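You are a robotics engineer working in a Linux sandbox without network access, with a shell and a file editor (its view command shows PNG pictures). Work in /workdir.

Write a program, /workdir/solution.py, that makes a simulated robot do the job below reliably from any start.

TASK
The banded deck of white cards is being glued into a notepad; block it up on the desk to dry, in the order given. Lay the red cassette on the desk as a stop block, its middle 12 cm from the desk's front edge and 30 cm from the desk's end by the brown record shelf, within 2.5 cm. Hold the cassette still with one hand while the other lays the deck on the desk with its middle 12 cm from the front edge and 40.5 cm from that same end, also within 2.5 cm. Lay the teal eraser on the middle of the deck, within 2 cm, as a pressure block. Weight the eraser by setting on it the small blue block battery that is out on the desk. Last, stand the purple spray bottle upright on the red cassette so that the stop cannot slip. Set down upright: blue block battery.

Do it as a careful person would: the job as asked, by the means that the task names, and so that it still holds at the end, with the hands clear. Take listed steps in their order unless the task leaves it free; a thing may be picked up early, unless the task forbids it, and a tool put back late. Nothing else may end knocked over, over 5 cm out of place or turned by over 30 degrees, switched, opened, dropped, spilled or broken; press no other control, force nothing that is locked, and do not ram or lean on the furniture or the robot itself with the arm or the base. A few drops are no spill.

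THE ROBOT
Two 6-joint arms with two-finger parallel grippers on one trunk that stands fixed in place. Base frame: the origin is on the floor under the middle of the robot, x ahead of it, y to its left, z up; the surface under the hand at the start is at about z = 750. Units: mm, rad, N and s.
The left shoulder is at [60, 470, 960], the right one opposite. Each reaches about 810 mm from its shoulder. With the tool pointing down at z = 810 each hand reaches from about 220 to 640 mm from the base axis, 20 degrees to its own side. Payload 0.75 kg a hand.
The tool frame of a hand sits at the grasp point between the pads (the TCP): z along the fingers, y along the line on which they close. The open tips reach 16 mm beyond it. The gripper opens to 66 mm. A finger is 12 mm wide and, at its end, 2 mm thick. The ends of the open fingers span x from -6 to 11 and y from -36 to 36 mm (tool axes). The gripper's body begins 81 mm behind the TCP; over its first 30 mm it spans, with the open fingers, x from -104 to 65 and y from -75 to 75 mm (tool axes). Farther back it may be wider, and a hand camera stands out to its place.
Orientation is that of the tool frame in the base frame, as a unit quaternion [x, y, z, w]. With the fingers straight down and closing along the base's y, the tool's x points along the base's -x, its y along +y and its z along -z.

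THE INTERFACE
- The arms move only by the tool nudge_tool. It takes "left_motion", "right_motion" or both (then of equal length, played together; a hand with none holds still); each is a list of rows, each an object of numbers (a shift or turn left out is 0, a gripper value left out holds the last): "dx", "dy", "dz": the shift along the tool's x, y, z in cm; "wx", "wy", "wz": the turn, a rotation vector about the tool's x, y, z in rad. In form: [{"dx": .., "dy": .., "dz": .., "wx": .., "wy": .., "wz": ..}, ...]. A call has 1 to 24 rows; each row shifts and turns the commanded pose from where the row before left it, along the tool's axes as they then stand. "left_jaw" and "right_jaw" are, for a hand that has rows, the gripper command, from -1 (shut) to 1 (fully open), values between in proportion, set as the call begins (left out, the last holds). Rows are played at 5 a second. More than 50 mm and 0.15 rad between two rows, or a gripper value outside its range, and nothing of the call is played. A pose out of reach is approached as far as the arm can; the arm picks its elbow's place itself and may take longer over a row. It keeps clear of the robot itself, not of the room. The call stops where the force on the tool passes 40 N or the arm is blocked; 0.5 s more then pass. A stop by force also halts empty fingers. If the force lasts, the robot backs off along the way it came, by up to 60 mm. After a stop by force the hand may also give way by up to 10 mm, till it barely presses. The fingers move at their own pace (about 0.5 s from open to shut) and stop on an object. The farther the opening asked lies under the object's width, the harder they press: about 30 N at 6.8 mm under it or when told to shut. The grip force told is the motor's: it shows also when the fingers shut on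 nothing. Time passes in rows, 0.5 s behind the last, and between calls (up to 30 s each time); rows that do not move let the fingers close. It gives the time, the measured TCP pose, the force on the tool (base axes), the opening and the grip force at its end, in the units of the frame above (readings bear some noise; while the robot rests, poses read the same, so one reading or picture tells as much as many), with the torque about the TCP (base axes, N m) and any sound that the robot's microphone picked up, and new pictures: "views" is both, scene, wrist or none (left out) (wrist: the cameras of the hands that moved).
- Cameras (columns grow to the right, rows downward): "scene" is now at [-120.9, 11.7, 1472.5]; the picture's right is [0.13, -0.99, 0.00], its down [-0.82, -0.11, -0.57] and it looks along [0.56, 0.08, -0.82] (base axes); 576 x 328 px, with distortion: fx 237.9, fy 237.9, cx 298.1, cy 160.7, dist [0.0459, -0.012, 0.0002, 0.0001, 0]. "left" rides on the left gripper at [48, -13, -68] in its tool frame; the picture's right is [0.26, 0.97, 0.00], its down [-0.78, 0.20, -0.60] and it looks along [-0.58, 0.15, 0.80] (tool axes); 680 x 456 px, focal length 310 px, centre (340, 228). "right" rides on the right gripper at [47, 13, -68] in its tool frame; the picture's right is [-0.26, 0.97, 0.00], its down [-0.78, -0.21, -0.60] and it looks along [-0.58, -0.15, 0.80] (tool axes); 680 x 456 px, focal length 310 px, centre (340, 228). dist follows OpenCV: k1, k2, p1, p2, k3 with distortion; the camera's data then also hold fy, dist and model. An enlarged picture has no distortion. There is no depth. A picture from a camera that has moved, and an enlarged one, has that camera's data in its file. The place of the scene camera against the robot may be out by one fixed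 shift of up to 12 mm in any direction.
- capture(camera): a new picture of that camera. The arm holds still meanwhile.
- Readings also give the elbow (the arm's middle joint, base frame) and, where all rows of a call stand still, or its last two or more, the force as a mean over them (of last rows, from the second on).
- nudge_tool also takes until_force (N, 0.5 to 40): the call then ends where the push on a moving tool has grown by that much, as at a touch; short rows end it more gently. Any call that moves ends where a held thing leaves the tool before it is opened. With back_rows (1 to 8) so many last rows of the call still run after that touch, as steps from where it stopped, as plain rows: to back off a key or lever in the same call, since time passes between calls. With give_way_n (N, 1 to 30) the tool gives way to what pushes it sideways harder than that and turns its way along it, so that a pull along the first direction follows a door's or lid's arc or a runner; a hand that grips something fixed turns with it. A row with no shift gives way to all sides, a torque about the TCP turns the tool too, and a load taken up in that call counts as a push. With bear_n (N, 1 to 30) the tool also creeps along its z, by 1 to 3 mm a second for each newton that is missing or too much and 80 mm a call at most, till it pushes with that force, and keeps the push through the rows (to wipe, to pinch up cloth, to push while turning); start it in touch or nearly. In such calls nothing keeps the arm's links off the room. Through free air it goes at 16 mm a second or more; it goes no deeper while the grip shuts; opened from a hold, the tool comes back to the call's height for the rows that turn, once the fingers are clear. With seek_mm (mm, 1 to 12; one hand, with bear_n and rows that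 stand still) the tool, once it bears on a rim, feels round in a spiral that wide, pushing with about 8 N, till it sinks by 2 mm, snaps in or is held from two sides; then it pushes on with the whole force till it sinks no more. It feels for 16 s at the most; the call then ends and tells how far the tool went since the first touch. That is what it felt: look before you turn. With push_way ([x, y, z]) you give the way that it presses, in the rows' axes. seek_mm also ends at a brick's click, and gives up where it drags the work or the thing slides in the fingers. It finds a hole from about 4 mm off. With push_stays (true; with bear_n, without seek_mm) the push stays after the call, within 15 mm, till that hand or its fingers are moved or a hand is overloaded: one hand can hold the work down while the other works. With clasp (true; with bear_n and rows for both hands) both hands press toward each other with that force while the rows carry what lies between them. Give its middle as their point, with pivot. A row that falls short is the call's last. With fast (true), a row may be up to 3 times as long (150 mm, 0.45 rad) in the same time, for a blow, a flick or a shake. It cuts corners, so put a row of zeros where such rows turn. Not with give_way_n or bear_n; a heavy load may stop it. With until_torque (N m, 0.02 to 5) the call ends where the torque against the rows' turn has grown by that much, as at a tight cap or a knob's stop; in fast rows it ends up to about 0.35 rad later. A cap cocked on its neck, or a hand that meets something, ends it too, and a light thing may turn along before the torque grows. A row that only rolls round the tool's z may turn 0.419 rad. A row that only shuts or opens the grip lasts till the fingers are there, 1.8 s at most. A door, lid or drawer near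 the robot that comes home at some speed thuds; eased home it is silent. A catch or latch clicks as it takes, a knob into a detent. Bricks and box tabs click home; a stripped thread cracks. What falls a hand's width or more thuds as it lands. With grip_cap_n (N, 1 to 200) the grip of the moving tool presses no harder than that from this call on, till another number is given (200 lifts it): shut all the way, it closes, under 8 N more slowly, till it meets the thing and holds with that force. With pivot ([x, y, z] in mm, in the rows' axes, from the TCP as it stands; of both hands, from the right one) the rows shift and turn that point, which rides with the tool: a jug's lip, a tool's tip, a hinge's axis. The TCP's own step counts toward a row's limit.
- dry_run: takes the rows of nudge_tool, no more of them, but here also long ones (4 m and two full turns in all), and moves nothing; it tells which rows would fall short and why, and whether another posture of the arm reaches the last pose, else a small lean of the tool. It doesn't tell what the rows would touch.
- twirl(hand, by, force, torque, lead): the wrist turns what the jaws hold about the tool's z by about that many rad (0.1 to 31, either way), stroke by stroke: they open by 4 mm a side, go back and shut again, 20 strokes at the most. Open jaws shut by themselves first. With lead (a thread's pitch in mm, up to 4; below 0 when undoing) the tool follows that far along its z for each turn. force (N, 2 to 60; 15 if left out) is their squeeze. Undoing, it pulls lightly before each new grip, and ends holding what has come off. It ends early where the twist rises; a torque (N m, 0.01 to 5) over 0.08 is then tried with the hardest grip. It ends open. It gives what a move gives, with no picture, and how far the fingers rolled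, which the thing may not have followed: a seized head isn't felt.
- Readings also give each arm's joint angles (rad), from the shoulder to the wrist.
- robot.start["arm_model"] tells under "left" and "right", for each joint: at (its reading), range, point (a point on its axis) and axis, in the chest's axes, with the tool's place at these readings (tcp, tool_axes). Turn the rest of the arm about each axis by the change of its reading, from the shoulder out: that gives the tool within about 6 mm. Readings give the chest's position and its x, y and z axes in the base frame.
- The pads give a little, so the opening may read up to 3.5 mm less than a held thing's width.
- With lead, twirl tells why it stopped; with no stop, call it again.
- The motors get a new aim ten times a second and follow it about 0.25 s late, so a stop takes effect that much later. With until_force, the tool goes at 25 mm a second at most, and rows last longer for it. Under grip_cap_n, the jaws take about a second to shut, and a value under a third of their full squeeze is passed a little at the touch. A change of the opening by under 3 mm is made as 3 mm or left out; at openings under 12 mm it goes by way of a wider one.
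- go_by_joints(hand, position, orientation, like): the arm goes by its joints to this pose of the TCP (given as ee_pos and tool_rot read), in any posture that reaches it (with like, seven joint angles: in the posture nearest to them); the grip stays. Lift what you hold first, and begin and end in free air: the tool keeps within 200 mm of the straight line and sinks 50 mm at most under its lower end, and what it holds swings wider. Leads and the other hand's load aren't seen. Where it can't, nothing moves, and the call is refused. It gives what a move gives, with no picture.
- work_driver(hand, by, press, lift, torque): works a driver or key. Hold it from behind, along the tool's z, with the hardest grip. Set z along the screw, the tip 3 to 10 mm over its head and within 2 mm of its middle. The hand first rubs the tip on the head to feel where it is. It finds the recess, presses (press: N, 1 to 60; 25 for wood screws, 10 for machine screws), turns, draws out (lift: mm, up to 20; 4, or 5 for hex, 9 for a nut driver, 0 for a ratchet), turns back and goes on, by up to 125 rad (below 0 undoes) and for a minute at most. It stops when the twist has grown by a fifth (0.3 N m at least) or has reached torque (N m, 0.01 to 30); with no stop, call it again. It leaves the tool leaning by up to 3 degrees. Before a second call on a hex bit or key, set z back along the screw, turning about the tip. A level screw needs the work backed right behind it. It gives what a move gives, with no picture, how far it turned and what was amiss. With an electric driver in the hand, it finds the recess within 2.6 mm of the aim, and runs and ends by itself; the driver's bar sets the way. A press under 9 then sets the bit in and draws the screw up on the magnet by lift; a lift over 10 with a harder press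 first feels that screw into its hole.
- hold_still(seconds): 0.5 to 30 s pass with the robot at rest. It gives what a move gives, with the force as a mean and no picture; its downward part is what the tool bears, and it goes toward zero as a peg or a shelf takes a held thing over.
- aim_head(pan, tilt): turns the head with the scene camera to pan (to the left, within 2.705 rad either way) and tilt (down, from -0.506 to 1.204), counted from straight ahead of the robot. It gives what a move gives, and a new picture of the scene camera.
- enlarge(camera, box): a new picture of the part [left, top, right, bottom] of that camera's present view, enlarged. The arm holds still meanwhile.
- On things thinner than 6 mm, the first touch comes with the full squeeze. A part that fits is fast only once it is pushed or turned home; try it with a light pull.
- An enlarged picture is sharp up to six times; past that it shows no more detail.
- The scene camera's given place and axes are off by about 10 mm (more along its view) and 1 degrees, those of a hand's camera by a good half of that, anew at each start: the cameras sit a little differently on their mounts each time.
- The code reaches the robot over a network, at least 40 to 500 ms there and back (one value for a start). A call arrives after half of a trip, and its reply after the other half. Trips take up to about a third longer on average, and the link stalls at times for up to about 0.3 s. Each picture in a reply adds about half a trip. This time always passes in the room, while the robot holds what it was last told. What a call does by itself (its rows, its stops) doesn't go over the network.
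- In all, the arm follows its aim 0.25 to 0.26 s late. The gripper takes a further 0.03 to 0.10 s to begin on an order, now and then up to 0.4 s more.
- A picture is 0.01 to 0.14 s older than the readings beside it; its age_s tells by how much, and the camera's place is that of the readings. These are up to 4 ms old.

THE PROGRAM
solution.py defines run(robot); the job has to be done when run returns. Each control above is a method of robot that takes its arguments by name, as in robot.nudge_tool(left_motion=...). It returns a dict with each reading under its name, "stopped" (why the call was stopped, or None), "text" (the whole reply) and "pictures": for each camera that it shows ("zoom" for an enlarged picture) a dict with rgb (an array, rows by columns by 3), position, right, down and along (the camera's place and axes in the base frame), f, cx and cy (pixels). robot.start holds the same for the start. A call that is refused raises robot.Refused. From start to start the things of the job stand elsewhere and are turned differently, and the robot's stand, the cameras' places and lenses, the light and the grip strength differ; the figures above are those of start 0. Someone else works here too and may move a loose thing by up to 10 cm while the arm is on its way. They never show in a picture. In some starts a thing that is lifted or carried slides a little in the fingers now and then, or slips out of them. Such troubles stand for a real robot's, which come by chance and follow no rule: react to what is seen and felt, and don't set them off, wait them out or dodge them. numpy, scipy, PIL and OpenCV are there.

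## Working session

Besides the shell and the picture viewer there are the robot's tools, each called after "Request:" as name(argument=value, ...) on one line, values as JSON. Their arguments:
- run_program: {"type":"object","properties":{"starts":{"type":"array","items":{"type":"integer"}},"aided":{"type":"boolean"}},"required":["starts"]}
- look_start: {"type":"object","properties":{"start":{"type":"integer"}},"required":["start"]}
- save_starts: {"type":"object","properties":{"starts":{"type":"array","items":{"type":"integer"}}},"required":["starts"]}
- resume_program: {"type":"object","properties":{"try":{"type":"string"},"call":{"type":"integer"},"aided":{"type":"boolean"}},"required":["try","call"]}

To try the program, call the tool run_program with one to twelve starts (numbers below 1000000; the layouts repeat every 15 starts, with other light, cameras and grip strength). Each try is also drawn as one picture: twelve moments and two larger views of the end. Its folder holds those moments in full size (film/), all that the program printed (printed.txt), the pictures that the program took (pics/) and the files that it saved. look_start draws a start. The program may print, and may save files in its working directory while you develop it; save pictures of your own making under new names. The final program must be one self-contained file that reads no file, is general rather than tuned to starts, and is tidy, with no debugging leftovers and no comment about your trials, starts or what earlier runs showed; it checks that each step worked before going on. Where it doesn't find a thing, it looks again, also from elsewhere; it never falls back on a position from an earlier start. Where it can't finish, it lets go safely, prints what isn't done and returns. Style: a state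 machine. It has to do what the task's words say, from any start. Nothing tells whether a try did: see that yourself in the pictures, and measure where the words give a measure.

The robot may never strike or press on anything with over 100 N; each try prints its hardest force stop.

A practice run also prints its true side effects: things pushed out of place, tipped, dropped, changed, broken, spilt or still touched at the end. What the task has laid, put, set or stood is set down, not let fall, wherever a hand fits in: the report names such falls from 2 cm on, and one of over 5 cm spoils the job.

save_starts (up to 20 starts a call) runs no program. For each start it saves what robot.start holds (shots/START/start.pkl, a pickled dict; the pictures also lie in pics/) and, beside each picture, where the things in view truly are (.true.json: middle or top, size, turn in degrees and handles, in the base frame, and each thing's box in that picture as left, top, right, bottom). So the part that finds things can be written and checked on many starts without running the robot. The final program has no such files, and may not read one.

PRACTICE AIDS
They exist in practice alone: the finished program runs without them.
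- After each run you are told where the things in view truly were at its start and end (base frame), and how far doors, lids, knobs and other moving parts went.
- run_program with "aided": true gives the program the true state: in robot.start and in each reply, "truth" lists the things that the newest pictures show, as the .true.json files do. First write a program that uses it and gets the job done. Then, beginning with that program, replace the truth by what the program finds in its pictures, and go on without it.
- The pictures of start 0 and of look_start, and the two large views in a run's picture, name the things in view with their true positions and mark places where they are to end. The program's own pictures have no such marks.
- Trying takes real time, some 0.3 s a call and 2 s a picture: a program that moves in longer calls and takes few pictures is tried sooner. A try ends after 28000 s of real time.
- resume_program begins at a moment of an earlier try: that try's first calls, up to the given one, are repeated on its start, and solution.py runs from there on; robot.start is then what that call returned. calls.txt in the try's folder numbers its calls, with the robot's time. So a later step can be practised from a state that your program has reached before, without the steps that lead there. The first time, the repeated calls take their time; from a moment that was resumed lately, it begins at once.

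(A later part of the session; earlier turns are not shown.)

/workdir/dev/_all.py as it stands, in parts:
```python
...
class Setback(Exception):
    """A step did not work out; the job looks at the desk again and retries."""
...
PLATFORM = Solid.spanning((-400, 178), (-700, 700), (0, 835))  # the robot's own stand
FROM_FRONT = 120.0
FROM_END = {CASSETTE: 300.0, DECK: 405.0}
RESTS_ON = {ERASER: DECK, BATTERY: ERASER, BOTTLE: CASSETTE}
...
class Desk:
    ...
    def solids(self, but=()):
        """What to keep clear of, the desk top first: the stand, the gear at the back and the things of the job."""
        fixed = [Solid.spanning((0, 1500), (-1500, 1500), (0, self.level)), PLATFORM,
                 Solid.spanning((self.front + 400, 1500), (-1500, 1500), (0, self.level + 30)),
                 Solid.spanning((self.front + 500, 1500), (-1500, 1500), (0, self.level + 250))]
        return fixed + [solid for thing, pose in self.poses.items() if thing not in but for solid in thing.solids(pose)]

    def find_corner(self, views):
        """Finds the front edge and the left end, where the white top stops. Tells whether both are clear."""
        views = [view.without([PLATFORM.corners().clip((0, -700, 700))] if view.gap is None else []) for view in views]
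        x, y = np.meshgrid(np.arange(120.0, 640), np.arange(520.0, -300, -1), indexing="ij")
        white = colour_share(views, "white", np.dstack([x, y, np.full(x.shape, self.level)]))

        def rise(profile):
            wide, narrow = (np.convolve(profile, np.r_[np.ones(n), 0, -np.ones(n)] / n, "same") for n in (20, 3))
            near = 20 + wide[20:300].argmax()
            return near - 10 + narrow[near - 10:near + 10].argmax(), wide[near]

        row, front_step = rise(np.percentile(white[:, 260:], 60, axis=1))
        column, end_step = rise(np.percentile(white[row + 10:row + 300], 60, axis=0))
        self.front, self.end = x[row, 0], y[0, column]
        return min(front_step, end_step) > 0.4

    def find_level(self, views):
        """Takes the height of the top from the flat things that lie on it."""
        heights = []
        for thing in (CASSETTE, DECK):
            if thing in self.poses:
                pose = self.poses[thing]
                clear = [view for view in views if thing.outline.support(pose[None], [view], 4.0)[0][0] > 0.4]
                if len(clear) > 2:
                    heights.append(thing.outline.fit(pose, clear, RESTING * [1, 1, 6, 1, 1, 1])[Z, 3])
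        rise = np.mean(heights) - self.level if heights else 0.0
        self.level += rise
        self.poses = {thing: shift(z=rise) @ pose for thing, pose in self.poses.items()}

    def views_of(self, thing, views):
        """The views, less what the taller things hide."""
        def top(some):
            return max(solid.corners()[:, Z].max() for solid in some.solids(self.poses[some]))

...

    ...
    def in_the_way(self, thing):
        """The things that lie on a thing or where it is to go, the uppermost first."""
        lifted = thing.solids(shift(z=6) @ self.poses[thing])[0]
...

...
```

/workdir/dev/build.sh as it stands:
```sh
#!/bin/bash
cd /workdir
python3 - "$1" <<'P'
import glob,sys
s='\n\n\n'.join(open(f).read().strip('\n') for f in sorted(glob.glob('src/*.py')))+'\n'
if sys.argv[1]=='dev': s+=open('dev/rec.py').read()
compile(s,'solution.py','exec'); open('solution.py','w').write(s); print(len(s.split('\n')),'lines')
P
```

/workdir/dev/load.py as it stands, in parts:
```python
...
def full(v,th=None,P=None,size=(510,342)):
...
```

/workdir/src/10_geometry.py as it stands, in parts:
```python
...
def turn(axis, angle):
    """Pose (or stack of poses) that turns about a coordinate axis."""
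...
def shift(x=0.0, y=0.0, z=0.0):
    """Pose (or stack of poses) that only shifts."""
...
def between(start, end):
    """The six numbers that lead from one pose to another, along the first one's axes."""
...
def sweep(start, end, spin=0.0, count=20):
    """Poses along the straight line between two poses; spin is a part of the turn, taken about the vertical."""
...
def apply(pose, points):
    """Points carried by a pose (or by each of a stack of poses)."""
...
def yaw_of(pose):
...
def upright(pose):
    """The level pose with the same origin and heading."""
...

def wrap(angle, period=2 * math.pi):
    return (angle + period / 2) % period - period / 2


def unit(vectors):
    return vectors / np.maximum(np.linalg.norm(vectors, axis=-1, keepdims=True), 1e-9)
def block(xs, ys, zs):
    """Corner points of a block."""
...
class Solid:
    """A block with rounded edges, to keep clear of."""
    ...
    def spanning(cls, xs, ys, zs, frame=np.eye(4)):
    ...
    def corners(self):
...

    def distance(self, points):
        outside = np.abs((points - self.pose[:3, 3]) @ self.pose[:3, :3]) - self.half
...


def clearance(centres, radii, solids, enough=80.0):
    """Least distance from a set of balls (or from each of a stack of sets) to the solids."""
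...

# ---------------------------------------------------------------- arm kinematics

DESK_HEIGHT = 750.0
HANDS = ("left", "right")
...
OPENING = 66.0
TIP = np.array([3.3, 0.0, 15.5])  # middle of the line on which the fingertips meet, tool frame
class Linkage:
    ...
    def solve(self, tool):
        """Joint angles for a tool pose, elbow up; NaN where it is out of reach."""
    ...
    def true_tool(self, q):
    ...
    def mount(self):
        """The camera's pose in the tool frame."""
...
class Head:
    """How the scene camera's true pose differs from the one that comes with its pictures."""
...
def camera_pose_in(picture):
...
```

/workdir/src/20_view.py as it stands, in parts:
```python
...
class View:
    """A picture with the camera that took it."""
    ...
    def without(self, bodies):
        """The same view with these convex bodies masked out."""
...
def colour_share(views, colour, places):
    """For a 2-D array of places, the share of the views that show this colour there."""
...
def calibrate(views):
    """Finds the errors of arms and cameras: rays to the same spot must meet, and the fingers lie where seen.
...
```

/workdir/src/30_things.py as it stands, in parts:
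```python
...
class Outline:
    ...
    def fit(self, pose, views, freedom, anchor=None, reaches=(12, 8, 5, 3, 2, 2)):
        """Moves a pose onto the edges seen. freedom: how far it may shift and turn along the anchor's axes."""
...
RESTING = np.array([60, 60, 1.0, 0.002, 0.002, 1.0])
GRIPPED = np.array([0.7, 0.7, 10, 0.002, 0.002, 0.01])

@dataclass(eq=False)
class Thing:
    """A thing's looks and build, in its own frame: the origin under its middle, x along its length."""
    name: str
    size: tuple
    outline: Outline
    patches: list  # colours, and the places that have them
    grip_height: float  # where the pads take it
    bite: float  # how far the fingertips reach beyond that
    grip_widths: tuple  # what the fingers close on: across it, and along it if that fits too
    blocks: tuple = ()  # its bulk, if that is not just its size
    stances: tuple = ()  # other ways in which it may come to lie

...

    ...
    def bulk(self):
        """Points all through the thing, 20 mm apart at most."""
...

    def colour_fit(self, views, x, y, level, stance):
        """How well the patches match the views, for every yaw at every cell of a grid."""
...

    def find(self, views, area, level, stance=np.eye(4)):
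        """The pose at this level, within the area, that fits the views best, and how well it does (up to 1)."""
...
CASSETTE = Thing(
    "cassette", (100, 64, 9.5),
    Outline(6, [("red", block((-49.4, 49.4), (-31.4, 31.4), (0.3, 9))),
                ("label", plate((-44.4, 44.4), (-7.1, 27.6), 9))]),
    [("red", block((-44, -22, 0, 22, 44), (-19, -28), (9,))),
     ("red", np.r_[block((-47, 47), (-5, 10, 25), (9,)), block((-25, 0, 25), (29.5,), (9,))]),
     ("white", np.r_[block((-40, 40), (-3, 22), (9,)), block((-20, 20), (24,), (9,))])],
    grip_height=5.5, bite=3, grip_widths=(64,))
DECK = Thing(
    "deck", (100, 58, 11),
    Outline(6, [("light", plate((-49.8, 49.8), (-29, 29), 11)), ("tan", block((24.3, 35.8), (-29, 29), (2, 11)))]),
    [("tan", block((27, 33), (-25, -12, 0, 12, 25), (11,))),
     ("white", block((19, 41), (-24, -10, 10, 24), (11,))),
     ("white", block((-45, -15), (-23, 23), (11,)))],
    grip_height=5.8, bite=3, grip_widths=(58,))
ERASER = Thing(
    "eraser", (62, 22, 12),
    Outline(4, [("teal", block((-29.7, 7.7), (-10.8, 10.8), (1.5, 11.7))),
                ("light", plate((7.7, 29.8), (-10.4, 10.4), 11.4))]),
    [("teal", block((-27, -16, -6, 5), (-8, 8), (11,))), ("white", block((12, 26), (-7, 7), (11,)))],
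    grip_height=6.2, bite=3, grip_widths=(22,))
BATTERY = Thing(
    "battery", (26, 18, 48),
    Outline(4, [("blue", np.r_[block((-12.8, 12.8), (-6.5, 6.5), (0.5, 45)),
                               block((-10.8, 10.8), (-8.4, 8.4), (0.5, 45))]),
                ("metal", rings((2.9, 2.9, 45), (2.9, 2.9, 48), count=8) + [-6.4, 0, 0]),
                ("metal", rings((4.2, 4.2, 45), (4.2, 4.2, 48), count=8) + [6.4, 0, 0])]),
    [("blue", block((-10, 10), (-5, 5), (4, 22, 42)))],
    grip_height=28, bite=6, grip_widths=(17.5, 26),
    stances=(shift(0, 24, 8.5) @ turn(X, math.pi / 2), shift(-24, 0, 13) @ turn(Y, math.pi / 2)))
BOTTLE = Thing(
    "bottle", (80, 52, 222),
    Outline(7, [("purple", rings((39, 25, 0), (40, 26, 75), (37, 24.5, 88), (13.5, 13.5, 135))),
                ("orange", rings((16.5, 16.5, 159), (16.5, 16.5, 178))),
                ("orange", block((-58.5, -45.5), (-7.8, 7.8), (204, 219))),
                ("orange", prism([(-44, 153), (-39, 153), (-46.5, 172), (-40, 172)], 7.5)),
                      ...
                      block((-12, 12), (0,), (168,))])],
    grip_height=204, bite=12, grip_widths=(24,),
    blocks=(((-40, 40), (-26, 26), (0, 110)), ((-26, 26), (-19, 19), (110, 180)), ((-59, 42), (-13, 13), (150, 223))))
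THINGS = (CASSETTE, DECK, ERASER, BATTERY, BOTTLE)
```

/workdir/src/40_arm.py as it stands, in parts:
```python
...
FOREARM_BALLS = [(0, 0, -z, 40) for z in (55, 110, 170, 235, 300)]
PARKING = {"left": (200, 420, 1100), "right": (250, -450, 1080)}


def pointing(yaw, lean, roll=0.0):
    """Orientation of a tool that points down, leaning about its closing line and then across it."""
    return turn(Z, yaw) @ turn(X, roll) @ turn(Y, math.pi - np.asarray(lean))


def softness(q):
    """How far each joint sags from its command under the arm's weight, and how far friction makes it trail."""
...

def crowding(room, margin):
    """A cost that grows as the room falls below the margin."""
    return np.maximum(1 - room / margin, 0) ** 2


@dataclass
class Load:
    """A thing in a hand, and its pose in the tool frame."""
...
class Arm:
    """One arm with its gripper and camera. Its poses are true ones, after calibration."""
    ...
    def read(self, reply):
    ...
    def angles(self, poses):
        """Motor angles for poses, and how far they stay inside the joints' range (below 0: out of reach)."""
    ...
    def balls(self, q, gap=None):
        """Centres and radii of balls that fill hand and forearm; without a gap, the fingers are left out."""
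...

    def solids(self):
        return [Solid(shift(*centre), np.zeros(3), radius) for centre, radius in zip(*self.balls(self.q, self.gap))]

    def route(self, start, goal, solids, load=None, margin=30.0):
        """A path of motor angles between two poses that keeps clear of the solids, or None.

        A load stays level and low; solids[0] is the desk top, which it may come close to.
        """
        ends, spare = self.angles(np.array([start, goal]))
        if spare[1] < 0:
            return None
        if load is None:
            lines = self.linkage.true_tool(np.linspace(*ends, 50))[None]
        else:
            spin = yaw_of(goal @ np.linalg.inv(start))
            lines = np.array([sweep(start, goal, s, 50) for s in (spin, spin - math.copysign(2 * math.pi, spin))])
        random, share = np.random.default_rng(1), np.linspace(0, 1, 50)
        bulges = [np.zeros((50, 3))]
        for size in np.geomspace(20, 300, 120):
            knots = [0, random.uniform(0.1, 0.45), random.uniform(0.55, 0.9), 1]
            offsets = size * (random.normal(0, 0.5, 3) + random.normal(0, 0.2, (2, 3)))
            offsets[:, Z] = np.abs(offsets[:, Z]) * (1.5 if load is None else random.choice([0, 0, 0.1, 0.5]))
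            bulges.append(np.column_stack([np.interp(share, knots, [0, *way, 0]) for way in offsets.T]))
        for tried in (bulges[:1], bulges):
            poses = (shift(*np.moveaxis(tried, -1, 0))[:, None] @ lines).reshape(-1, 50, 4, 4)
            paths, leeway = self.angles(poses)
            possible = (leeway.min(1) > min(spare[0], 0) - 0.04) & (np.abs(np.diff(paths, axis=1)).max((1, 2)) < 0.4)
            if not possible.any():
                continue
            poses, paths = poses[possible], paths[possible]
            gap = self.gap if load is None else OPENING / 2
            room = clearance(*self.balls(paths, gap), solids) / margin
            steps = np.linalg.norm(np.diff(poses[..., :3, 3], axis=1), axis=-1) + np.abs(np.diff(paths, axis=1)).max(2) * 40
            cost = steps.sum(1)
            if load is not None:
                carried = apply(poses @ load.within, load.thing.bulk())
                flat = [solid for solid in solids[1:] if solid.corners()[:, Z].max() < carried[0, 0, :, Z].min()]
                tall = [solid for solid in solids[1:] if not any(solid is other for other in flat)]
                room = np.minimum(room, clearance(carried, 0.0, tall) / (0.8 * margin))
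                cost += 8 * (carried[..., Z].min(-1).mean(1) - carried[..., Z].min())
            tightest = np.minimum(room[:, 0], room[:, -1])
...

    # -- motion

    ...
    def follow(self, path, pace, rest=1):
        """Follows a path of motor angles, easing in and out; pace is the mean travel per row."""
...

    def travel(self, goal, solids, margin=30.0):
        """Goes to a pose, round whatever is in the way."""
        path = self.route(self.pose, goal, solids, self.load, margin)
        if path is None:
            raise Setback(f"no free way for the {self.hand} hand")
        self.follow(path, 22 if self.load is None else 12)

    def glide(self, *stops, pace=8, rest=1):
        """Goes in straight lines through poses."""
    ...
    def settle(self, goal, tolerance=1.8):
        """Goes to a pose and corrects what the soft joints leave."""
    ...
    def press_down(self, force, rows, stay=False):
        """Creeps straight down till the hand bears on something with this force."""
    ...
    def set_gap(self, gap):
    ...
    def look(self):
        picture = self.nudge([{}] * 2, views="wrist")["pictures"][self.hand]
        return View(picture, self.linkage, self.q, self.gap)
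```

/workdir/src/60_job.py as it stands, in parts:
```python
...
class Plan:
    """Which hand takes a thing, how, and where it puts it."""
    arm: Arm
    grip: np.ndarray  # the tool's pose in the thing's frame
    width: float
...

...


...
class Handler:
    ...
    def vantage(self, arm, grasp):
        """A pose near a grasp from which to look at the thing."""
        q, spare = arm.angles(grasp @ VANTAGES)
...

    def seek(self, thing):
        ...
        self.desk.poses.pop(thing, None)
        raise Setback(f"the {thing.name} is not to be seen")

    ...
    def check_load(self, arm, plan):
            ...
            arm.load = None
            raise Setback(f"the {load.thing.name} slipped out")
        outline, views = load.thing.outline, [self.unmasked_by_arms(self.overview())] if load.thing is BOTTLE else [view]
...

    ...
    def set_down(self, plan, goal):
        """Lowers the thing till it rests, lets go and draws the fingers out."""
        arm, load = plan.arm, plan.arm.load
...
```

View /workdir/start0/pics/000_scene.png

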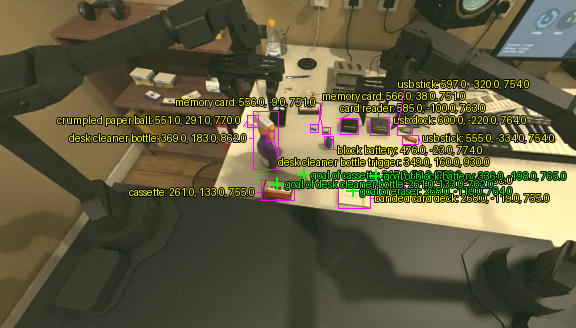

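```bash
cd /workdir && cp -r src dev/src_v1 && python3 - <<'P'
import re
def sub(path, old, new, count=1):
    s=open(path).read()
    assert s.count(old)>=1, (path, old[:60])
    open(path,'w').write(s.replace(old,new,count))

g='src/10_geometry.py'
sub(g,'''def wrap(angle, period=2 * math.pi):
    return (angle + period / 2) % period - period / 2


''','''def pointing(yaw, lean, roll=0.0):
    """Orientation of a tool that points down, leaning about its closing line and then across it."""
    return turn(Z, yaw) @ turn(X, roll) @ turn(Y, math.pi - np.asarray(lean))


''')
sub(g,'''# ---------------------------------------------------------------- arm kinematics
''','''def crowding(room, margin):
    """A cost that grows as the room falls below the margin."""
    return np.maximum(1 - room / margin, 0) ** 2


# ---------------------------------------------------------------- arm kinematics
''')
sub(g,'''    def distance(self, points):''','''    def top(self):
        return self.corners()[:, Z].max()

    def distance(self, points):''')

t='src/30_things.py'
sub(t,'''@dataclass(eq=False)
class Thing:
''','''def straight_in(depth):
    """Stops on the way to a grasp, seen from it, beginning where the fingertips are clear of the thing."""
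    return shift(z=[-depth, 16 - depth, 0])


def tilting_in(side):
    """Stops on the way round a flat thing almost as wide as the opening: the finger on one side goes down
    beside it and nudges it along while the other swings down."""
    pivot = TIP + [0, side * OPENING / 2, 0]
    outward, angle, back = np.array([(0, 0, 30), (7, 0.23, 12), (7, 0.23, 0), (-6, 0.23, 0), (-13, 0, 0)]).T
    return shift(y=side * outward) @ shift(*pivot) @ turn(X, side * angle) @ shift(*-pivot) @ shift(z=-back)


def tools_at(places, bite, yaws=(0, 180), leans=range(-50, 51, 10)):
    """Poses of a tool whose fingertips reach a bite beyond a place; angles in degrees."""
    return np.array([shift(*place) @ pointing(*np.radians([yaw, lean])) @ shift(*-TIP) @ shift(z=bite)
                     for place in places for yaw in yaws for lean in leans])


@dataclass(eq=False)
class Grip:
    """A way to take a thing."""
    tools: np.ndarray  # the poses that the tool may have in the thing's frame
    width: float  # what the fingers close on
    opening: float
    way_in: np.ndarray
    cost: float = 0.0


@dataclass(eq=False)
class Thing:
''')
sub(t,'''    grip_height: float  # where the pads take it
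    bite: float  # how far the fingertips reach beyond that
    grip_widths: tuple  # what the fingers close on: across it, and along it if that fits too
''','''    grips: list
''')
sub(t,'''    def colour_fit(self''','''    def foot(self, pose):
        """The height of its lowest point."""
        return apply(pose, self.bulk())[..., Z].min(-1)

    def colour_fit(self''')
sub(t,"grip_height=5.5, bite=3, grip_widths=(64,))","[Grip(tools_at([(0, 0, 5.5)], 3), 64, OPENING, tilting_in(side)) for side in (1, -1)])")
sub(t,"grip_height=5.8, bite=3, grip_widths=(58,))","[Grip(tools_at([(0, 0, 5.8)], 3), 58, OPENING, tilting_in(side)) for side in (1, -1)])")
sub(t,"grip_height=6.2, bite=3, grip_widths=(22,))","[Grip(tools_at([(0, 0, 6.2)], 3), 22, 54, straight_in(31)),\n     Grip(tools_at([(x, 0, 6.2) for x in (-14, 0, 14)], 3), 22, 38, straight_in(31), cost=2.0)])")
sub(t,"    grip_height=28, bite=6, grip_widths=(17.5, 26),\n","""    [Grip(tools_at([(0, 0, 28)], 6), 17.5, 50, straight_in(48)),
     Grip(tools_at([(0, 0, 28)], 6, yaws=(90, 270)), 26, 58, straight_in(48), cost=0.5)],
""")
sub(t,"    grip_height=204, bite=12, grip_widths=(24,),\n","""    [Grip(tools_at([(0, 0, 204)], 12), 24, 56, straight_in(52)),
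     Grip(np.r_[tools_at([(0, 0, 145)], 10, range(90, 271, 30), (75, 90)),
                tools_at([(0, 0, 145)], 10, range(-90, 91, 30), (-75, -90))], 27, 47, straight_in(50), cost=2.0)],
""")
sub(t,"((-59, 42), (-13, 13), (150, 223))))","((-59, 42), (-13, 13), (150, 223))),\n    stances=tuple(shift(0, side * 100, 26) @ turn(X, side * math.pi / 2) for side in (1, -1)))")

a='src/40_arm.py'
sub(a,'''def pointing(yaw, lean, roll=0.0):
    """Orientation of a tool that points down, leaning about its closing line and then across it."""
    return turn(Z, yaw) @ turn(X, roll) @ turn(Y, math.pi - np.asarray(lean))


''','')
sub(a,'''def crowding(room, margin):
    """A cost that grows as the room falls below the margin."""
    return np.maximum(1 - room / margin, 0) ** 2


''','')
s=open(a).read()
i=s.index('    def solids(self):'); j=s.index('    # -- motion')
s=s[:i]+'''    def solids(self):
        return [Solid(shift(*centre), np.zeros(3), radius) for centre, radius in zip(*self.balls(self.q, self.gap))]

    def direct_lines(self, start, goal, load):
        """The plainest ways between two poses. A load turns either way about the vertical and keeps its height."""
        if load is None:
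            return self.linkage.true_tool(np.linspace(*self.angles(np.array([start, goal]))[0], PATH_STEPS))[None]
        spin = yaw_of(goal @ np.linalg.inv(start))
        lines = np.array([sweep(start, goal, way, PATH_STEPS)
                          for way in (spin, spin - math.copysign(2 * math.pi, spin))])
        feet = load.thing.foot(lines @ load.within)
        return shift(z=np.linspace(feet[0, 0], feet[0, -1], PATH_STEPS) - feet) @ lines

    def route(self, start, goal, solids, load=None, margin=30.0):
        """A path of motor angles between two poses that keeps clear of the solids, or None.

        A load stays low, and may pass close over what is lower still.
        """
        spare = self.angles(np.array([start, goal]))[1]
        if spare[1] < 0:
            return None
        lines = self.direct_lines(start, goal, load)
        for offsets in (np.zeros((1, PATH_STEPS, 3)), bulges(low=load is not None)):
            poses = (shift(*np.moveaxis(offsets, -1, 0))[:, None] @ lines).reshape(-1, PATH_STEPS, 4, 4)
            paths, leeway = self.angles(poses)
            turns = np.abs(np.diff(paths, axis=1)).max(2)
            possible = (leeway.min(1) > min(spare[0], 0) - 0.04) & (turns.max(1) < 0.4)
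            if not possible.any():
                continue
            poses, paths = poses[possible], paths[possible]
            steps = np.linalg.norm(np.diff(poses[..., :3, 3], axis=1), axis=-1) + 40 * turns[possible]
            cost = steps.sum(1)
            room = clearance(*self.balls(paths, self.gap if load is None else OPENING / 2), solids) / margin
            if load is not None:
                carried = apply(poses @ load.within, load.thing.bulk())
                feet = carried[..., Z].min(-1)
                tall = [solid for solid in solids if solid.top() > max(feet.min() - 4, solids[0].top())]
                room = np.minimum(room, clearance(carried, 0.0, tall) / (0.8 * margin))
                cost += 8 * (feet.mean(1) - feet.min())
            tightest = np.minimum(room[:, 0], room[:, -1])
            if len(offsets) == 1 and (room.min(1) < np.minimum(tightest, 1) - 0.1).all():
                continue
            cost += 25 * (crowding(room[:, 1:], 1.0) * steps).sum(1)
            cost[room.min(1) < np.minimum(tightest - 0.1, 0.3)] = np.inf
            if cost.min() < np.inf:
                return paths[cost.argmin()]
        return None

'''+s[j:]
s=s.replace('''PARKING = {"left": (200, 420, 1100), "right": (250, -450, 1080)}
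''','''PARKING = {"left": shift(200, 420, 1100) @ pointing(-0.5, 0.0), "right": shift(250, -450, 1080) @ pointing(0.5, 0.0)}
PATH_STEPS = 50
''')
s=s.replace('''@dataclass
class Load:
    """A thing in a hand, and its pose in the tool frame."""
    thing: Thing
''','''def bulges(low):
    """Offsets along a path that bend it aside and, unless it is to stay low, well upward."""
    random, share = np.random.default_rng(1), np.linspace(0, 1, PATH_STEPS)
    offsets = [np.zeros((PATH_STEPS, 3))]
    for size in np.geomspace(20, 300, 120):
        knots = [0, random.uniform(0.1, 0.45), random.uniform(0.55, 0.9), 1]
        bends = size * (random.normal(0, 0.5, 3) + random.normal(0, 0.2, (2, 3)))
        bends[:, Z] = np.abs(bends[:, Z]) * (random.choice([0, 0, 0.1, 0.5]) if low else 1.5)
        offsets.append(np.column_stack([np.interp(share, knots, [0, *way, 0]) for way in bends.T]))
    return np.array(offsets)


@dataclass
class Load:
    """A thing in a hand, and its pose in the tool frame."""
    thing: Thing
''')
s=s.replace('''    def travel(self, goal, solids, margin=30.0):
        """Goes to a pose, round whatever is in the way."""
        path = self.route(self.pose, goal, solids, self.load, margin)
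        if path is None:
            raise Setback(f"no free way for the {self.hand} hand")
        self.follow(path, 22 if self.load is None else 12)
''','''    def travel(self, goal, solids, margin=30.0, short=0.0):
        """Goes to a pose, or till it is so far short of it, round whatever is in the way."""
        path = self.route(self.pose, goal, solids, self.load, margin)
        if path is None:
            raise Setback(f"no free way for the {self.hand} hand")
        left = np.linalg.norm(self.linkage.true_tool(path)[:, :3, 3] - goal[:3, 3], axis=1)
        self.follow(path[:2 + np.nonzero(left >= short)[0][-1]], 22 if self.load is None else 12)
''')
open(a,'w').write(s)
P
cat > src/50_desk.py <<'E'
# ---------------------------------------------------------------- what is known of the desk

PLATFORM = Solid.spanning((-400, 178), (-700, 700), (0, 835))  # the robot's own stand
FROM_FRONT = 120.0
FROM_END = {CASSETTE: 300.0, DECK: 405.0}
RESTS_ON = {ERASER: DECK, BATTERY: ERASER, BOTTLE: CASSETTE}
ALLOWED = {CASSETTE: (18, 18), DECK: (18, 18), ERASER: (15, 15), BATTERY: (17, 10), BOTTLE: (20, 18)}  # along, across
SURE = 0.45  # fit from which a thing counts as found
LIKELY = 0.3  # fit that bears out what is expected anyway


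class Desk:
    """The desk's corner, the things' last seen poses, and how far the job has got."""

    def __init__(self):
        self.front, self.end, self.level = None, None, DESK_HEIGHT
        self.poses = {}
        self.doubtful = set(THINGS)  # to be looked for before they are relied on
        self.laid = ()

    def area(self):
        return WORK_AREA if self.front is None else ((self.front, self.front + 430), (self.end - 800, self.end))

    def around(self, thing):
        return tuple((middle - 130, middle + 130) for middle in self.middle(thing)[:2])

    def middle(self, thing):
        return (self.poses[thing] @ shift(z=thing.size[Z] / 2))[:3, 3]

    def solids(self, but=()):
        """What to keep clear of, the desk top first: the stand, the gear at the back and the things of the job."""
        back = self.area()[X][1]
        fixed = [Solid.spanning((0, 1500), (-1500, 1500), (0, self.level)), PLATFORM,
                 Solid.spanning((back - 30, 1500), (-1500, 1500), (0, self.level + 30)),
                 Solid.spanning((back + 70, 1500), (-1500, 1500), (0, self.level + 250))]
        return fixed + self.solids_of(thing for thing in self.poses if thing not in but)

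    def solids_of(self, things):
        return [solid for thing in things for solid in thing.solids(self.poses[thing])]

    # -- seeing

    def find_corner(self, views):
        """Finds the front edge and the left end, where the white top stops. Tells whether both are clear."""
        views = [view.without([PLATFORM.corners().clip((0, -700, 700))] if view.gap is None else []) for view in views]
        x, y = np.meshgrid(np.arange(120.0, 640), np.arange(520.0, -300, -1), indexing="ij")
        white = colour_share(views, "white", np.dstack([x, y, np.full(x.shape, self.level)]))

        def rise(profile):
            wide, narrow = (np.convolve(profile, np.r_[np.ones(n), 0, -np.ones(n)] / n, "same") for n in (20, 3))
            near = 20 + wide[20:300].argmax()
            return near - 10 + narrow[near - 10:near + 10].argmax(), wide[near]

        row, front_step = rise(np.percentile(white[:, 260:], 60, axis=1))
        column, end_step = rise(np.percentile(white[row + 10:row + 300], 60, axis=0))
        self.front, self.end = x[row, 0], y[0, column]
        return min(front_step, end_step) > 0.4

    def find_level(self, views):
        """Takes the height of the top from the flat things that lie on it."""
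        heights = []
        for thing in (CASSETTE, DECK):
            if thing in self.poses:
                pose = self.poses[thing]
                clear = [view for view in views if thing.outline.support(pose[None], [view], 4.0)[0][0] > 0.4]
                if len(clear) > 2:
                    heights.append(thing.outline.fit(pose, clear, RESTING * [1, 1, 6, 1, 1, 1])[Z, 3])
        rise = np.mean(heights) - self.level if heights else 0.0
        self.level += rise
        self.poses = {thing: shift(z=rise) @ pose for thing, pose in self.poses.items()}

    def views_of(self, thing, views):
        """The views, less what the taller things hide."""
        tops = {some: max(solid.top() for solid in self.solids_of([some])) for some in self.poses}
        taller = self.solids_of(other for other in tops if tops[other] > tops.get(thing, np.inf) + 5)
        return [view.without(solid.corners() for solid in taller) for view in views]

    def could_rest(self, thing, pose):
        """Whether a thing in this pose is borne under its middle, and is not inside another."""
        points = apply(pose, thing.bulk())
        beneath = np.r_[points[:, :2].mean(0), points[:, Z].min() - 4]
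        others = self.solids_of(other for other in self.poses if other is not thing and other not in self.doubtful
                                and other.foot(self.poses[other]) < beneath[Z] + 8)
        borne = beneath[Z] < self.level or clearance(beneath[None], 0.0, others) < 1
        return borne and clearance(points + [0, 0, 4], 0.0, others) > -3

    def search(self, thing, views, area=None, enough=SURE):
        """Looks for a thing that stands or lies on the desk or on one that is laid. Tells whether it is found."""
        floors = [(area or self.area(), self.level)]
        for base in RESTS_ON.values():
            if base in self.laid and thing in RESTS_ON and base is not thing:
                x, y, z = (self.poses[base] @ shift(z=base.size[Z]))[:3, 3]
                floors.append((((x - 40, x + 40), (y - 55, y + 55)), z))
        views = self.views_of(thing, views)
        found = [thing.find(views, *floor, stance) for floor in floors for stance in (np.eye(4), *thing.stances)]
        pose, quality = max(found, key=lambda fit: fit[1] + 0.1 * fit[0][Z, Z] + 0.2 * self.could_rest(thing, fit[0]))
        if quality >= enough:
            self.poses[thing] = pose
        return quality >= enough

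    def refit(self, thing, views, freedom=RESTING):
        """Measures a thing where it was last seen, in views from close by. Tells whether it is there."""
        views = self.views_of(thing, views)
        pose = thing.outline.fit(self.poses[thing], views, freedom)
        there = thing.outline.support(pose[None], views, 1.5)[0][0] >= SURE
        if there:
            self.poses[thing] = pose
            self.doubtful.discard(thing)
        return there

    def measure(self, thing, views, freedom=RESTING):
        """Measures a thing where it was last seen or near there. Tells whether it is found."""
        self.doubtful.add(thing)
        if not self.refit(thing, views, freedom) and self.search(thing, views, self.around(thing)):
            self.doubtful.discard(thing)
        return thing not in self.doubtful

    def watch(self, view):
        """Compares a view from afar with what is known. Follows loose things that have been moved; about
        those that are laid or stacked it only raises a doubt."""
        for thing, pose in list(self.poses.items()):
            views = self.views_of(thing, [view])
            if thing.outline.support(pose[None], views, 1.5)[1][0] < 0.5:
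                continue
            seen = thing.outline.fit(pose, views, RESTING)
            support = thing.outline.support(seen[None], views, 1.5)[0][0]
            moved = np.linalg.norm(seen[:3, 3] - pose[:3, 3]) > 12
            if thing in self.laid or thing.foot(pose) > self.level + 5:
                if moved or support < LIKELY:
                    self.doubtful.add(thing)
            elif support < SURE:
                self.search(thing, [view], self.around(thing))
            elif moved:
                self.poses[thing] = seen

    # -- where things are to go

    def mark(self, thing):
        """The pose in which the task wants a thing."""
        if thing in RESTS_ON:
            return upright(self.poses[RESTS_ON[thing]]) @ shift(z=RESTS_ON[thing].size[Z])
        return shift(self.front + FROM_FRONT, self.end - FROM_END[thing], self.level) @ turn(Z, math.pi / 2)

    def goals(self, thing):
        """The poses to aim for: the mark, either way round. The deck keeps a small gap to the cassette."""
        goal = self.mark(thing)
        if thing is DECK:
            goal[Y, 3] = np.clip(self.poses[CASSETTE][Y, 3] - 107, goal[Y, 3] - 14, goal[Y, 3])
        return np.array([goal, goal @ turn(Z, math.pi)])

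    def misplacement(self, thing, goal):
        """How far a thing is from resting at a goal, as a share of what is allowed."""
        off = np.linalg.solve(goal, self.poses[thing])
        rests = abs(off[Z, 3]) < 6 and off[Z, Z] > 0.99 and self.could_rest(thing, self.poses[thing])
        return np.linalg.norm(off[:2, 3] / ALLOWED[thing]) if rests else np.inf

    def in_place(self, thing):
        return thing in self.laid and thing not in self.doubtful and self.misplacement(thing, self.mark(thing)) < 1

    def lying_on(self, thing):
        """The things that rest on a thing, or on what rests on it."""
        pose = self.poses[thing]
        length, width, height = thing.size
        above = Solid.spanning((2 - length / 2, length / 2 - 2), (2 - width / 2, width / 2 - 2), (height, 300), pose)
        return [other for other, at in self.poses.items() if other is not thing and pose[Z, Z] > 0.9
                and other.foot(at) > pose[Z, 3] + 5 and above.distance(apply(at, other.bulk())).min() < 0]

    def in_the_way(self, thing):
        """The things that lie on a thing or where it is to go, the uppermost first."""
        place = thing.solids(self.goals(thing)[0])[0]
        blocking = []
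        for other, pose in self.poses.items():
            margin = 1 if {thing, other} == set(FROM_END) and other in self.laid else 12
            points = apply(pose, other.bulk())
            beneath = points[:, Z].max() < place.corners()[:, Z].min() + 4
            if other is not thing and not beneath and place.distance(points).min() < margin:
                blocking += [other] + self.lying_on(other)
        return sorted(blocking + self.lying_on(thing), key=lambda other: -other.foot(self.poses[other]))

    def free_spots(self, thing, near, yaws):
        """Upright poses on the desk, clear of the other things and of the places that the job needs."""
        spots = block(self.front + np.arange(70, 280, 20), self.end - np.arange(80, 660, 20), [self.level])
        needed = [solid for flat in FROM_END for solid in flat.solids(self.mark(flat))]
        room = clearance(spots[:, None] + [0, 0, 5], thing.size[X] / 2, self.solids(but=[thing])[1:] + needed, 150.0)
        cost = np.linalg.norm(spots[:, :2] - near[:2], axis=1) + 1000 * crowding(room, 50 + thing.size[Z] / 5)
        best = spots[np.argsort(cost)[[0, 3, 9, 25]]]
        return (shift(*best.T)[:, None] @ turn(Z, yaws)).reshape(-1, 4, 4)
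E
python3 - <<'P'
p='/workdir/src/50_desk.py'; s=open(p).read()
s=s.replace('''FROM_FRONT = 120.0
''','''WORK_AREA = ((200, 700), (-400, 400))  # what the arms reach
FROM_FRONT = 120.0
''');open(p,'w').write(s)
P
cat > src/60_handler.py <<'E'
# ---------------------------------------------------------------- handling

# From a grasp to where the hand's camera sees the whole thing, the best first.
VANTAGES = shift([35, 0, 60, -35, 45, 0], 0, [-85, -85, -60, -80, -52, -56])
# Two fingertips on top of the cassette.
HOLD = Grip(tools_at([(x, 8, CASSETTE.size[Z]) for x in (-24, 0, 24)], 0, range(0, 360, 30), range(-40, 41, 10)),
            30, 30, straight_in(30))


@dataclass
class Plan:
    """Which hand takes a thing, how, and where it puts it."""
    thing: Thing
    arm: Arm
    grip: Grip
    tool: np.ndarray  # the tool's pose in the thing's frame
    choice: int  # among the goals
    height: float  # at which the thing is carried

    def raised(self, pose):
        return shift(z=self.height - self.thing.foot(pose)) @ pose


def vantage_costs(arm, grasps, solids):
    """How awkward each vantage near each grasp is; infinite where it cannot be had."""
    q, spare = arm.angles(grasps[..., None, :, :] @ VANTAGES)
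    room = clearance(*arm.balls(q, OPENING), solids)
    cost = crowding(spare, 0.08) + crowding(room, 20) + 0.12 * np.arange(len(VANTAGES))
    return np.where((spare > 0) & (room > 4), cost, np.inf)


def grasp_costs(arm, thing, pose, grip, stops, solids):
    """How awkward each of a grip's tool poses is with the thing in this pose; infinite where it cannot be had."""
    grasps, foot = pose @ grip.tools, thing.foot(pose)
    tools = grasps @ stops[:, None]
    q, spare = arm.angles(tools)
    hand = arm.balls(q, grip.opening)
    tips = apply(tools, block([TIP[X]], (-grip.opening / 2 - 2, grip.opening / 2 + 2), [TIP[Z] - 3]))
    room = np.min([clearance(*hand, [solid for solid in solids if solid.top() >= foot + 14]),
                   clearance(*hand, [solid for solid in solids if solid.top() < foot + 14]) + 12,
                   clearance(*arm.balls(q), thing.solids(pose)) + 5,
                   2 * clearance(tips, 0.0, [solid for solid in solids if solid.top() > foot + 4])], 0)
    cost = 3 * (1 + grasps[:, Z, Z]) + 4 * crowding(room, 35).max(0) + crowding(spare, 0.35).max(0)
    cost += vantage_costs(arm, grasps, solids + thing.solids(pose)).min(-1)
    return np.where((spare.min(0) > 0) & (room.min(0) > 4), cost, np.inf)


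class Handler:
    """Looks, picks up, sets down and holds, with either hand."""

    def __init__(self, robot):
        self.robot = robot
        self.arms = [Arm(robot, hand) for hand in HANDS]
        self.head, self.scene = Head(), robot.start["pictures"]["scene"]
        self.desk = Desk()
        self.random = np.random.default_rng(0)
        self.holder = None  # the arm that holds the cassette still
        self.snags = 0  # setbacks since a step last worked

    def other(self, arm):
        return self.arms[arm is self.arms[0]]

    def solids(self, arm):
        return self.desk.solids() + self.other(arm).solids()

    def park(self, *arms):
        """Takes hands up and out of the head's view, the higher one first."""
        for arm in sorted(arms, key=lambda arm: -arm.pose[Z, 3]):
            if arm is not self.holder and np.linalg.norm((arm.pose - PARKING[arm.hand])[:3, 3]) > 60:
                arm.travel(PARKING[arm.hand], self.solids(arm), 45)

    def jitter(self, costs):
        """Costs with some chance in them after a setback, so that a retry goes another way."""
        return costs + self.random.uniform(0, 0.6 * self.snags, np.shape(costs))

    # -- looking

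    def overview(self):
        """An enlarged picture of the work area from the head, with the arms masked out."""
        points = np.r_[block(*WORK_AREA, [DESK_HEIGHT]), [(560, 250, DESK_HEIGHT + 230)]]
        local = apply(np.linalg.inv(camera_pose_in(self.scene)), points)
        pixels = local[:, :2] / local[:, 2:] * self.scene["f"] + (self.scene["cx"], self.scene["cy"])
        size = np.array(self.scene["rgb"].shape[1::-1])
        half = size / 2 * min((np.ptp(pixels, axis=0) / size).max(), 0.9)
        middle = np.clip((pixels.min(0) + pixels.max(0)) / 2, half, size - half)
        box = np.r_[middle - half, middle + half].round().astype(int).tolist()
        picture = self.robot.enlarge(camera="scene", box=box)["pictures"]["zoom"]
        view = View(picture, self.head, camera_pose_in(picture))
        return view.without(solid.corners() for arm in self.arms for solid in arm.solids())

    def watch(self):
        """Checks from the head whether anything has been moved. Returns the view."""
        view = self.overview()
        self.desk.watch(view)
        return view

    def look_at(self, arm, target, distance, unlike=(), margin=40):
        """Views (one, or none) of a spot from a free place, in a posture unlike the given ones or else a near one."""
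        count = 600
        tools = pointing(*(self.random.uniform(-limit, limit, count) for limit in (math.pi, 0.7, 0.45)))
        cameras = tools @ arm.linkage.mount()
        distances = distance * self.random.uniform(0.8, 1.2, (count, 1))
        tools[:, :3, 3] = target - cameras[:, :3, 3] - cameras[:, :3, Z] * distances
        q, spare = arm.angles(tools)
        solids = self.solids(arm)
        good = (spare > 0.1) & (cameras[:, Z, Z] < -0.62) & (clearance(*arm.balls(q, arm.gap), solids) > margin)
        changes = np.linalg.norm((q - np.array([arm.q, *unlike])[:, None]) * [3, 3, 3, 1, 2, 0.7], axis=-1)
        merit = np.minimum(changes.min(0), 2.5) - 0.1 * changes[0] if len(unlike) else -changes[0]
        for index in [i for i in np.argsort(-merit) if good[i]][:5]:
            path = arm.route(arm.pose, tools[index], solids, margin=margin)
            if path is not None:
                arm.follow(path, 22)
                return [arm.look()]
        return []

    def look_round(self, arm, targets, count, margin=40):
        """So many views from unlike postures, going through the targets (a spot and a distance each) in turn."""
        views = []
        for spot, distance in itertools.islice(itertools.cycle(targets), 2 * count):
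            if len(views) < count:
                views += self.look_at(arm, spot, distance, [view.reading for view in views], margin)
        return views

    def seek(self, thing):
        """Looks for a thing from the head, then closely where it seems to be, then all over the desk."""
        desk = self.desk
        free = [arm for arm in self.arms if arm is not self.holder]
        self.park(*free)
        desk.search(thing, [self.overview()])
        if thing in desk.poses:
            spot = desk.middle(thing)
            for arm in sorted(free, key=lambda arm: np.linalg.norm(arm.linkage.shoulder - spot)):
                self.park(self.other(arm))
                views = self.look_round(arm, [(spot, 200 + thing.size[Z] / 2)], 3)
                if views and (desk.search(thing, views, desk.around(thing)) or desk.refit(thing, views)):
                    return desk.doubtful.discard(thing)
        for arm in free:
            self.park(self.other(arm))
            targets = [((desk.front + x, desk.end - 360 + arm.linkage.side * y, desk.level), 330)
                       for x, y in ((120, 180), (250, 20), (250, 180))]
            views = self.look_round(arm, targets, 3)
            if views and desk.search(thing, views):
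                return desk.doubtful.discard(thing)
        raise Setback(f"the {thing.name} is not to be seen")

    def vantage(self, arm, grasp):
        """A pose near a grasp from which to look at the thing."""
        return grasp @ VANTAGES[vantage_costs(arm, grasp, self.solids(arm)).argmin()]

    def close_in(self, arm, thing, tool, hover):
        """Brings a hand to just short of a pose on a thing. Tells whether the thing was still about where it was."""
        desk, before = self.desk, self.desk.poses[thing]

        def stayed():
            step = between(before, desk.poses[thing])
            return np.linalg.norm(step[:3]) < 18 and np.linalg.norm(step[3:]) < 0.3

        self.park(self.other(arm))
        if arm.pose[Z, 3] < before[Z, 3] + thing.size[Z] + 40:
            self.park(arm)
        arm.set_gap(OPENING)
        vantage = self.vantage(arm, before @ tool)
        arm.travel(vantage, self.solids(arm))
        overview, views = self.watch(), [arm.look()]
        if not desk.measure(thing, views + [overview] * (thing is BOTTLE)) or not stayed():
            return False
        arm.glide(desk.poses[thing] @ tool @ hover, pace=12)
        if thing is BOTTLE:
            self.watch()
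        else:
            views.append(arm.look())
            if desk.refit(thing, views[1:]):
                desk.refit(thing, views)
            else:
                arm.glide(vantage, pace=12)
                if not desk.measure(thing, [arm.look()]) or not stayed():
                    return False
                arm.glide(desk.poses[thing] @ tool @ hover, pace=12)
        return stayed()

    # -- picking up and setting down

    def plan(self, thing, goals, arms, ignoring=()):
        """The least awkward way to take a thing to one of the goals, or None."""
        pose, options = self.desk.poses[thing], []
        solids = self.desk.solids(but=(thing, *ignoring)) + (self.holder.solids() if self.holder else [])
        highest = max(thing.foot(pose), goals[0, Z, 3])
        height = max(self.desk.level + 20, highest + 12 + thing.size[Z] / 25)
        for arm, grip in itertools.product(arms, thing.grips):
            pick = grip.cost + grasp_costs(arm, thing, pose, grip, grip.way_in, solids)
            for choice, goal in enumerate(goals if pick.min() < np.inf else ()):
                costs = pick + grasp_costs(arm, thing, goal, grip, np.array([grip.way_in[0], np.eye(4)]), solids)
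                costs = self.jitter(costs) + 0.1 * np.linalg.norm(between(pose, goal)[3:])
                costs += np.linalg.norm((goal - pose)[:2, 3]) / 300
                options += [(cost, Plan(thing, arm, grip, tool, choice, height))
                            for cost, tool in zip(costs, grip.tools) if cost < np.inf]
        for _, plan in sorted(options, key=lambda option: option[0])[:25]:
            start, goal = (plan.raised(end) @ plan.tool for end in (pose, goals[plan.choice]))
            if plan.arm.route(start, goal, solids, Load(thing, np.linalg.inv(plan.tool))) is not None:
                return plan
        return None

    def pick_up(self, plan):
        """Closes the fingers on the thing, and checks by their gap that they have it."""
        arm, grip, pose = plan.arm, plan.grip, self.desk.poses[plan.thing]
        if grip.opening < OPENING:
            arm.set_gap(grip.opening)
        for stop in grip.way_in[1:]:
            arm.settle(pose @ plan.tool @ stop, 2.3)
        arm.set_gap(0)
        if not -5 < arm.gap - grip.width < 6:
            raise Setback(f"missed the {plan.thing.name}")
        within = np.linalg.inv(plan.tool)
        within[[X, Z], 3] = np.linalg.solve(arm.pose, pose)[[X, Z], 3]
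        arm.load = Load(plan.thing, within)
        del self.desk.poses[plan.thing]

    def check_load(self, plan):
        """Sees that the thing is still held, and how far it has slid. Returns the hand's view, less the thing."""
        arm, load, outline = plan.arm, plan.arm.load, plan.thing.outline
        view = arm.look()
        if arm.gap < plan.grip.width - 6:
            raise Setback(f"the {load.thing.name} slipped out")
        views = [self.overview() if load.thing is BOTTLE else view]
        pose = outline.fit(arm.pose @ load.within, views, GRIPPED)
        if outline.support(pose[None], views, 1.0)[0][0] > LIKELY:
            load.within = np.linalg.solve(arm.pose, pose)
        return view.without(solid.corners() for solid in load.thing.solids(arm.pose @ load.within))

    def lower_onto(self, plan, goal):
        """Lowers the thing till it rests, lets go and draws the fingers out."""
        arm = plan.arm
        tool = goal @ np.linalg.inv(arm.load.within)
        arm.settle(shift(z=7) @ tool)
        arm.glide(shift(z=2) @ tool, pace=3)
        arm.press_down(2, 6)
        self.release(plan, goal[Z, 3])

    def release(self, plan, level):
        arm, thing = plan.arm, plan.thing
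        pose = arm.pose @ arm.load.within
        pose = upright(pose) if pose[Z, Z] > 0.7 else pose
        self.desk.poses[thing] = shift(z=level - thing.foot(pose)) @ pose
        self.desk.doubtful.add(thing)
        arm.load = None
        arm.set_gap(plan.grip.opening)
        arm.glide(arm.pose @ plan.grip.way_in[0], pace=5)

    def put_back(self, plan, hurry):
        """Gets rid of a load, if it is still held: on a free spot nearby or, in a hurry, straight down."""
        arm, thing, desk = plan.arm, plan.thing, self.desk
        arm.look()
        if arm.gap > plan.grip.width - 6:
            pose = arm.pose @ arm.load.within
            beneath = shift(z=desk.level - thing.foot(pose)) @ pose
            if not hurry and clearance(apply(beneath, thing.bulk()), 0.0, desk.solids()[1:]) < 5:
                spot = desk.free_spots(thing, pose[:3, 3], [yaw_of(pose)])[0]
                arm.travel(plan.raised(spot) @ np.linalg.inv(arm.load.within), self.solids(arm))
            arm.press_down(2, 18)
        self.release(plan, desk.level)

    def back_off(self, arm):
        """Opens an empty hand and draws it back from where it is, as far as the arm allows."""
        arm.set_gap(max(arm.gap, 47))
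        for goal in (arm.pose @ shift(z=-50), shift(z=50) @ arm.pose, arm.pose @ shift(z=-25)):
            if arm.angles(goal)[1] > -0.1:
                return arm.glide(goal, pace=12)

    # -- holding

    def hold_cassette(self, arm, keep_free):
        """Presses two fingertips on the cassette, with the hand clear of the given solids. Tells whether it does."""
        desk, pose = self.desk, self.desk.poses[CASSETTE]
        costs = grasp_costs(arm, CASSETTE, pose, HOLD, HOLD.way_in, desk.solids(but=[CASSETTE]))
        costs += 7 * crowding(clearance(*arm.balls(arm.angles(pose @ HOLD.tools)[0], HOLD.opening), keep_free), 60)
        if costs.min() == np.inf:
            raise Setback("no way to hold the cassette")
        place = HOLD.tools[self.jitter(costs).argmin()]
        if not self.close_in(arm, CASSETTE, place, HOLD.way_in[0]):
            return False
        tool = desk.poses[CASSETTE] @ place
        self.holder = arm
        arm.set_gap(HOLD.opening)
        arm.settle(shift(z=10) @ tool, 2.5)
        arm.glide(shift(z=3) @ tool, pace=3)
        arm.press_down(4, 8, stay=True)
        if abs(arm.pose[Z, 3] - tool[Z, 3]) > 7:
            raise Setback("the fingertips are not on the cassette")
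        return True

    def release_hold(self):
        arm, self.holder = self.holder, None
        if arm is not None:
            arm.glide(shift(z=16) @ arm.pose, shift(z=16) @ arm.pose @ shift(z=-50), pace=6)
            arm.set_gap(OPENING)
E
git mv -f 2>/dev/null; rm src/60_job.py
cat > src/70_job.py <<'E'
# ---------------------------------------------------------------- the job


class State(Enum):
    SURVEY = auto()
    CHOOSE = auto()
    HOLD = auto()
    APPROACH = auto()
    GRASP = auto()
    CARRY = auto()
    SET_DOWN = auto()
    CHECK = auto()
    INSPECT = auto()
    RECOVER = auto()
    DONE = auto()


class Job(Handler):
    """The state machine: each state does its step, checks it and names the next state.

    The things are laid in the order of THINGS, each by APPROACH, GRASP, CARRY, SET_DOWN and CHECK. The same states
    put aside a thing that is in the way, and stand up one that has fallen over.
    """

    PATIENCE = 8  # setbacks in a row that are put up with
    MOST_STATES = 400

    def __init__(self, robot):
        super().__init__(robot)
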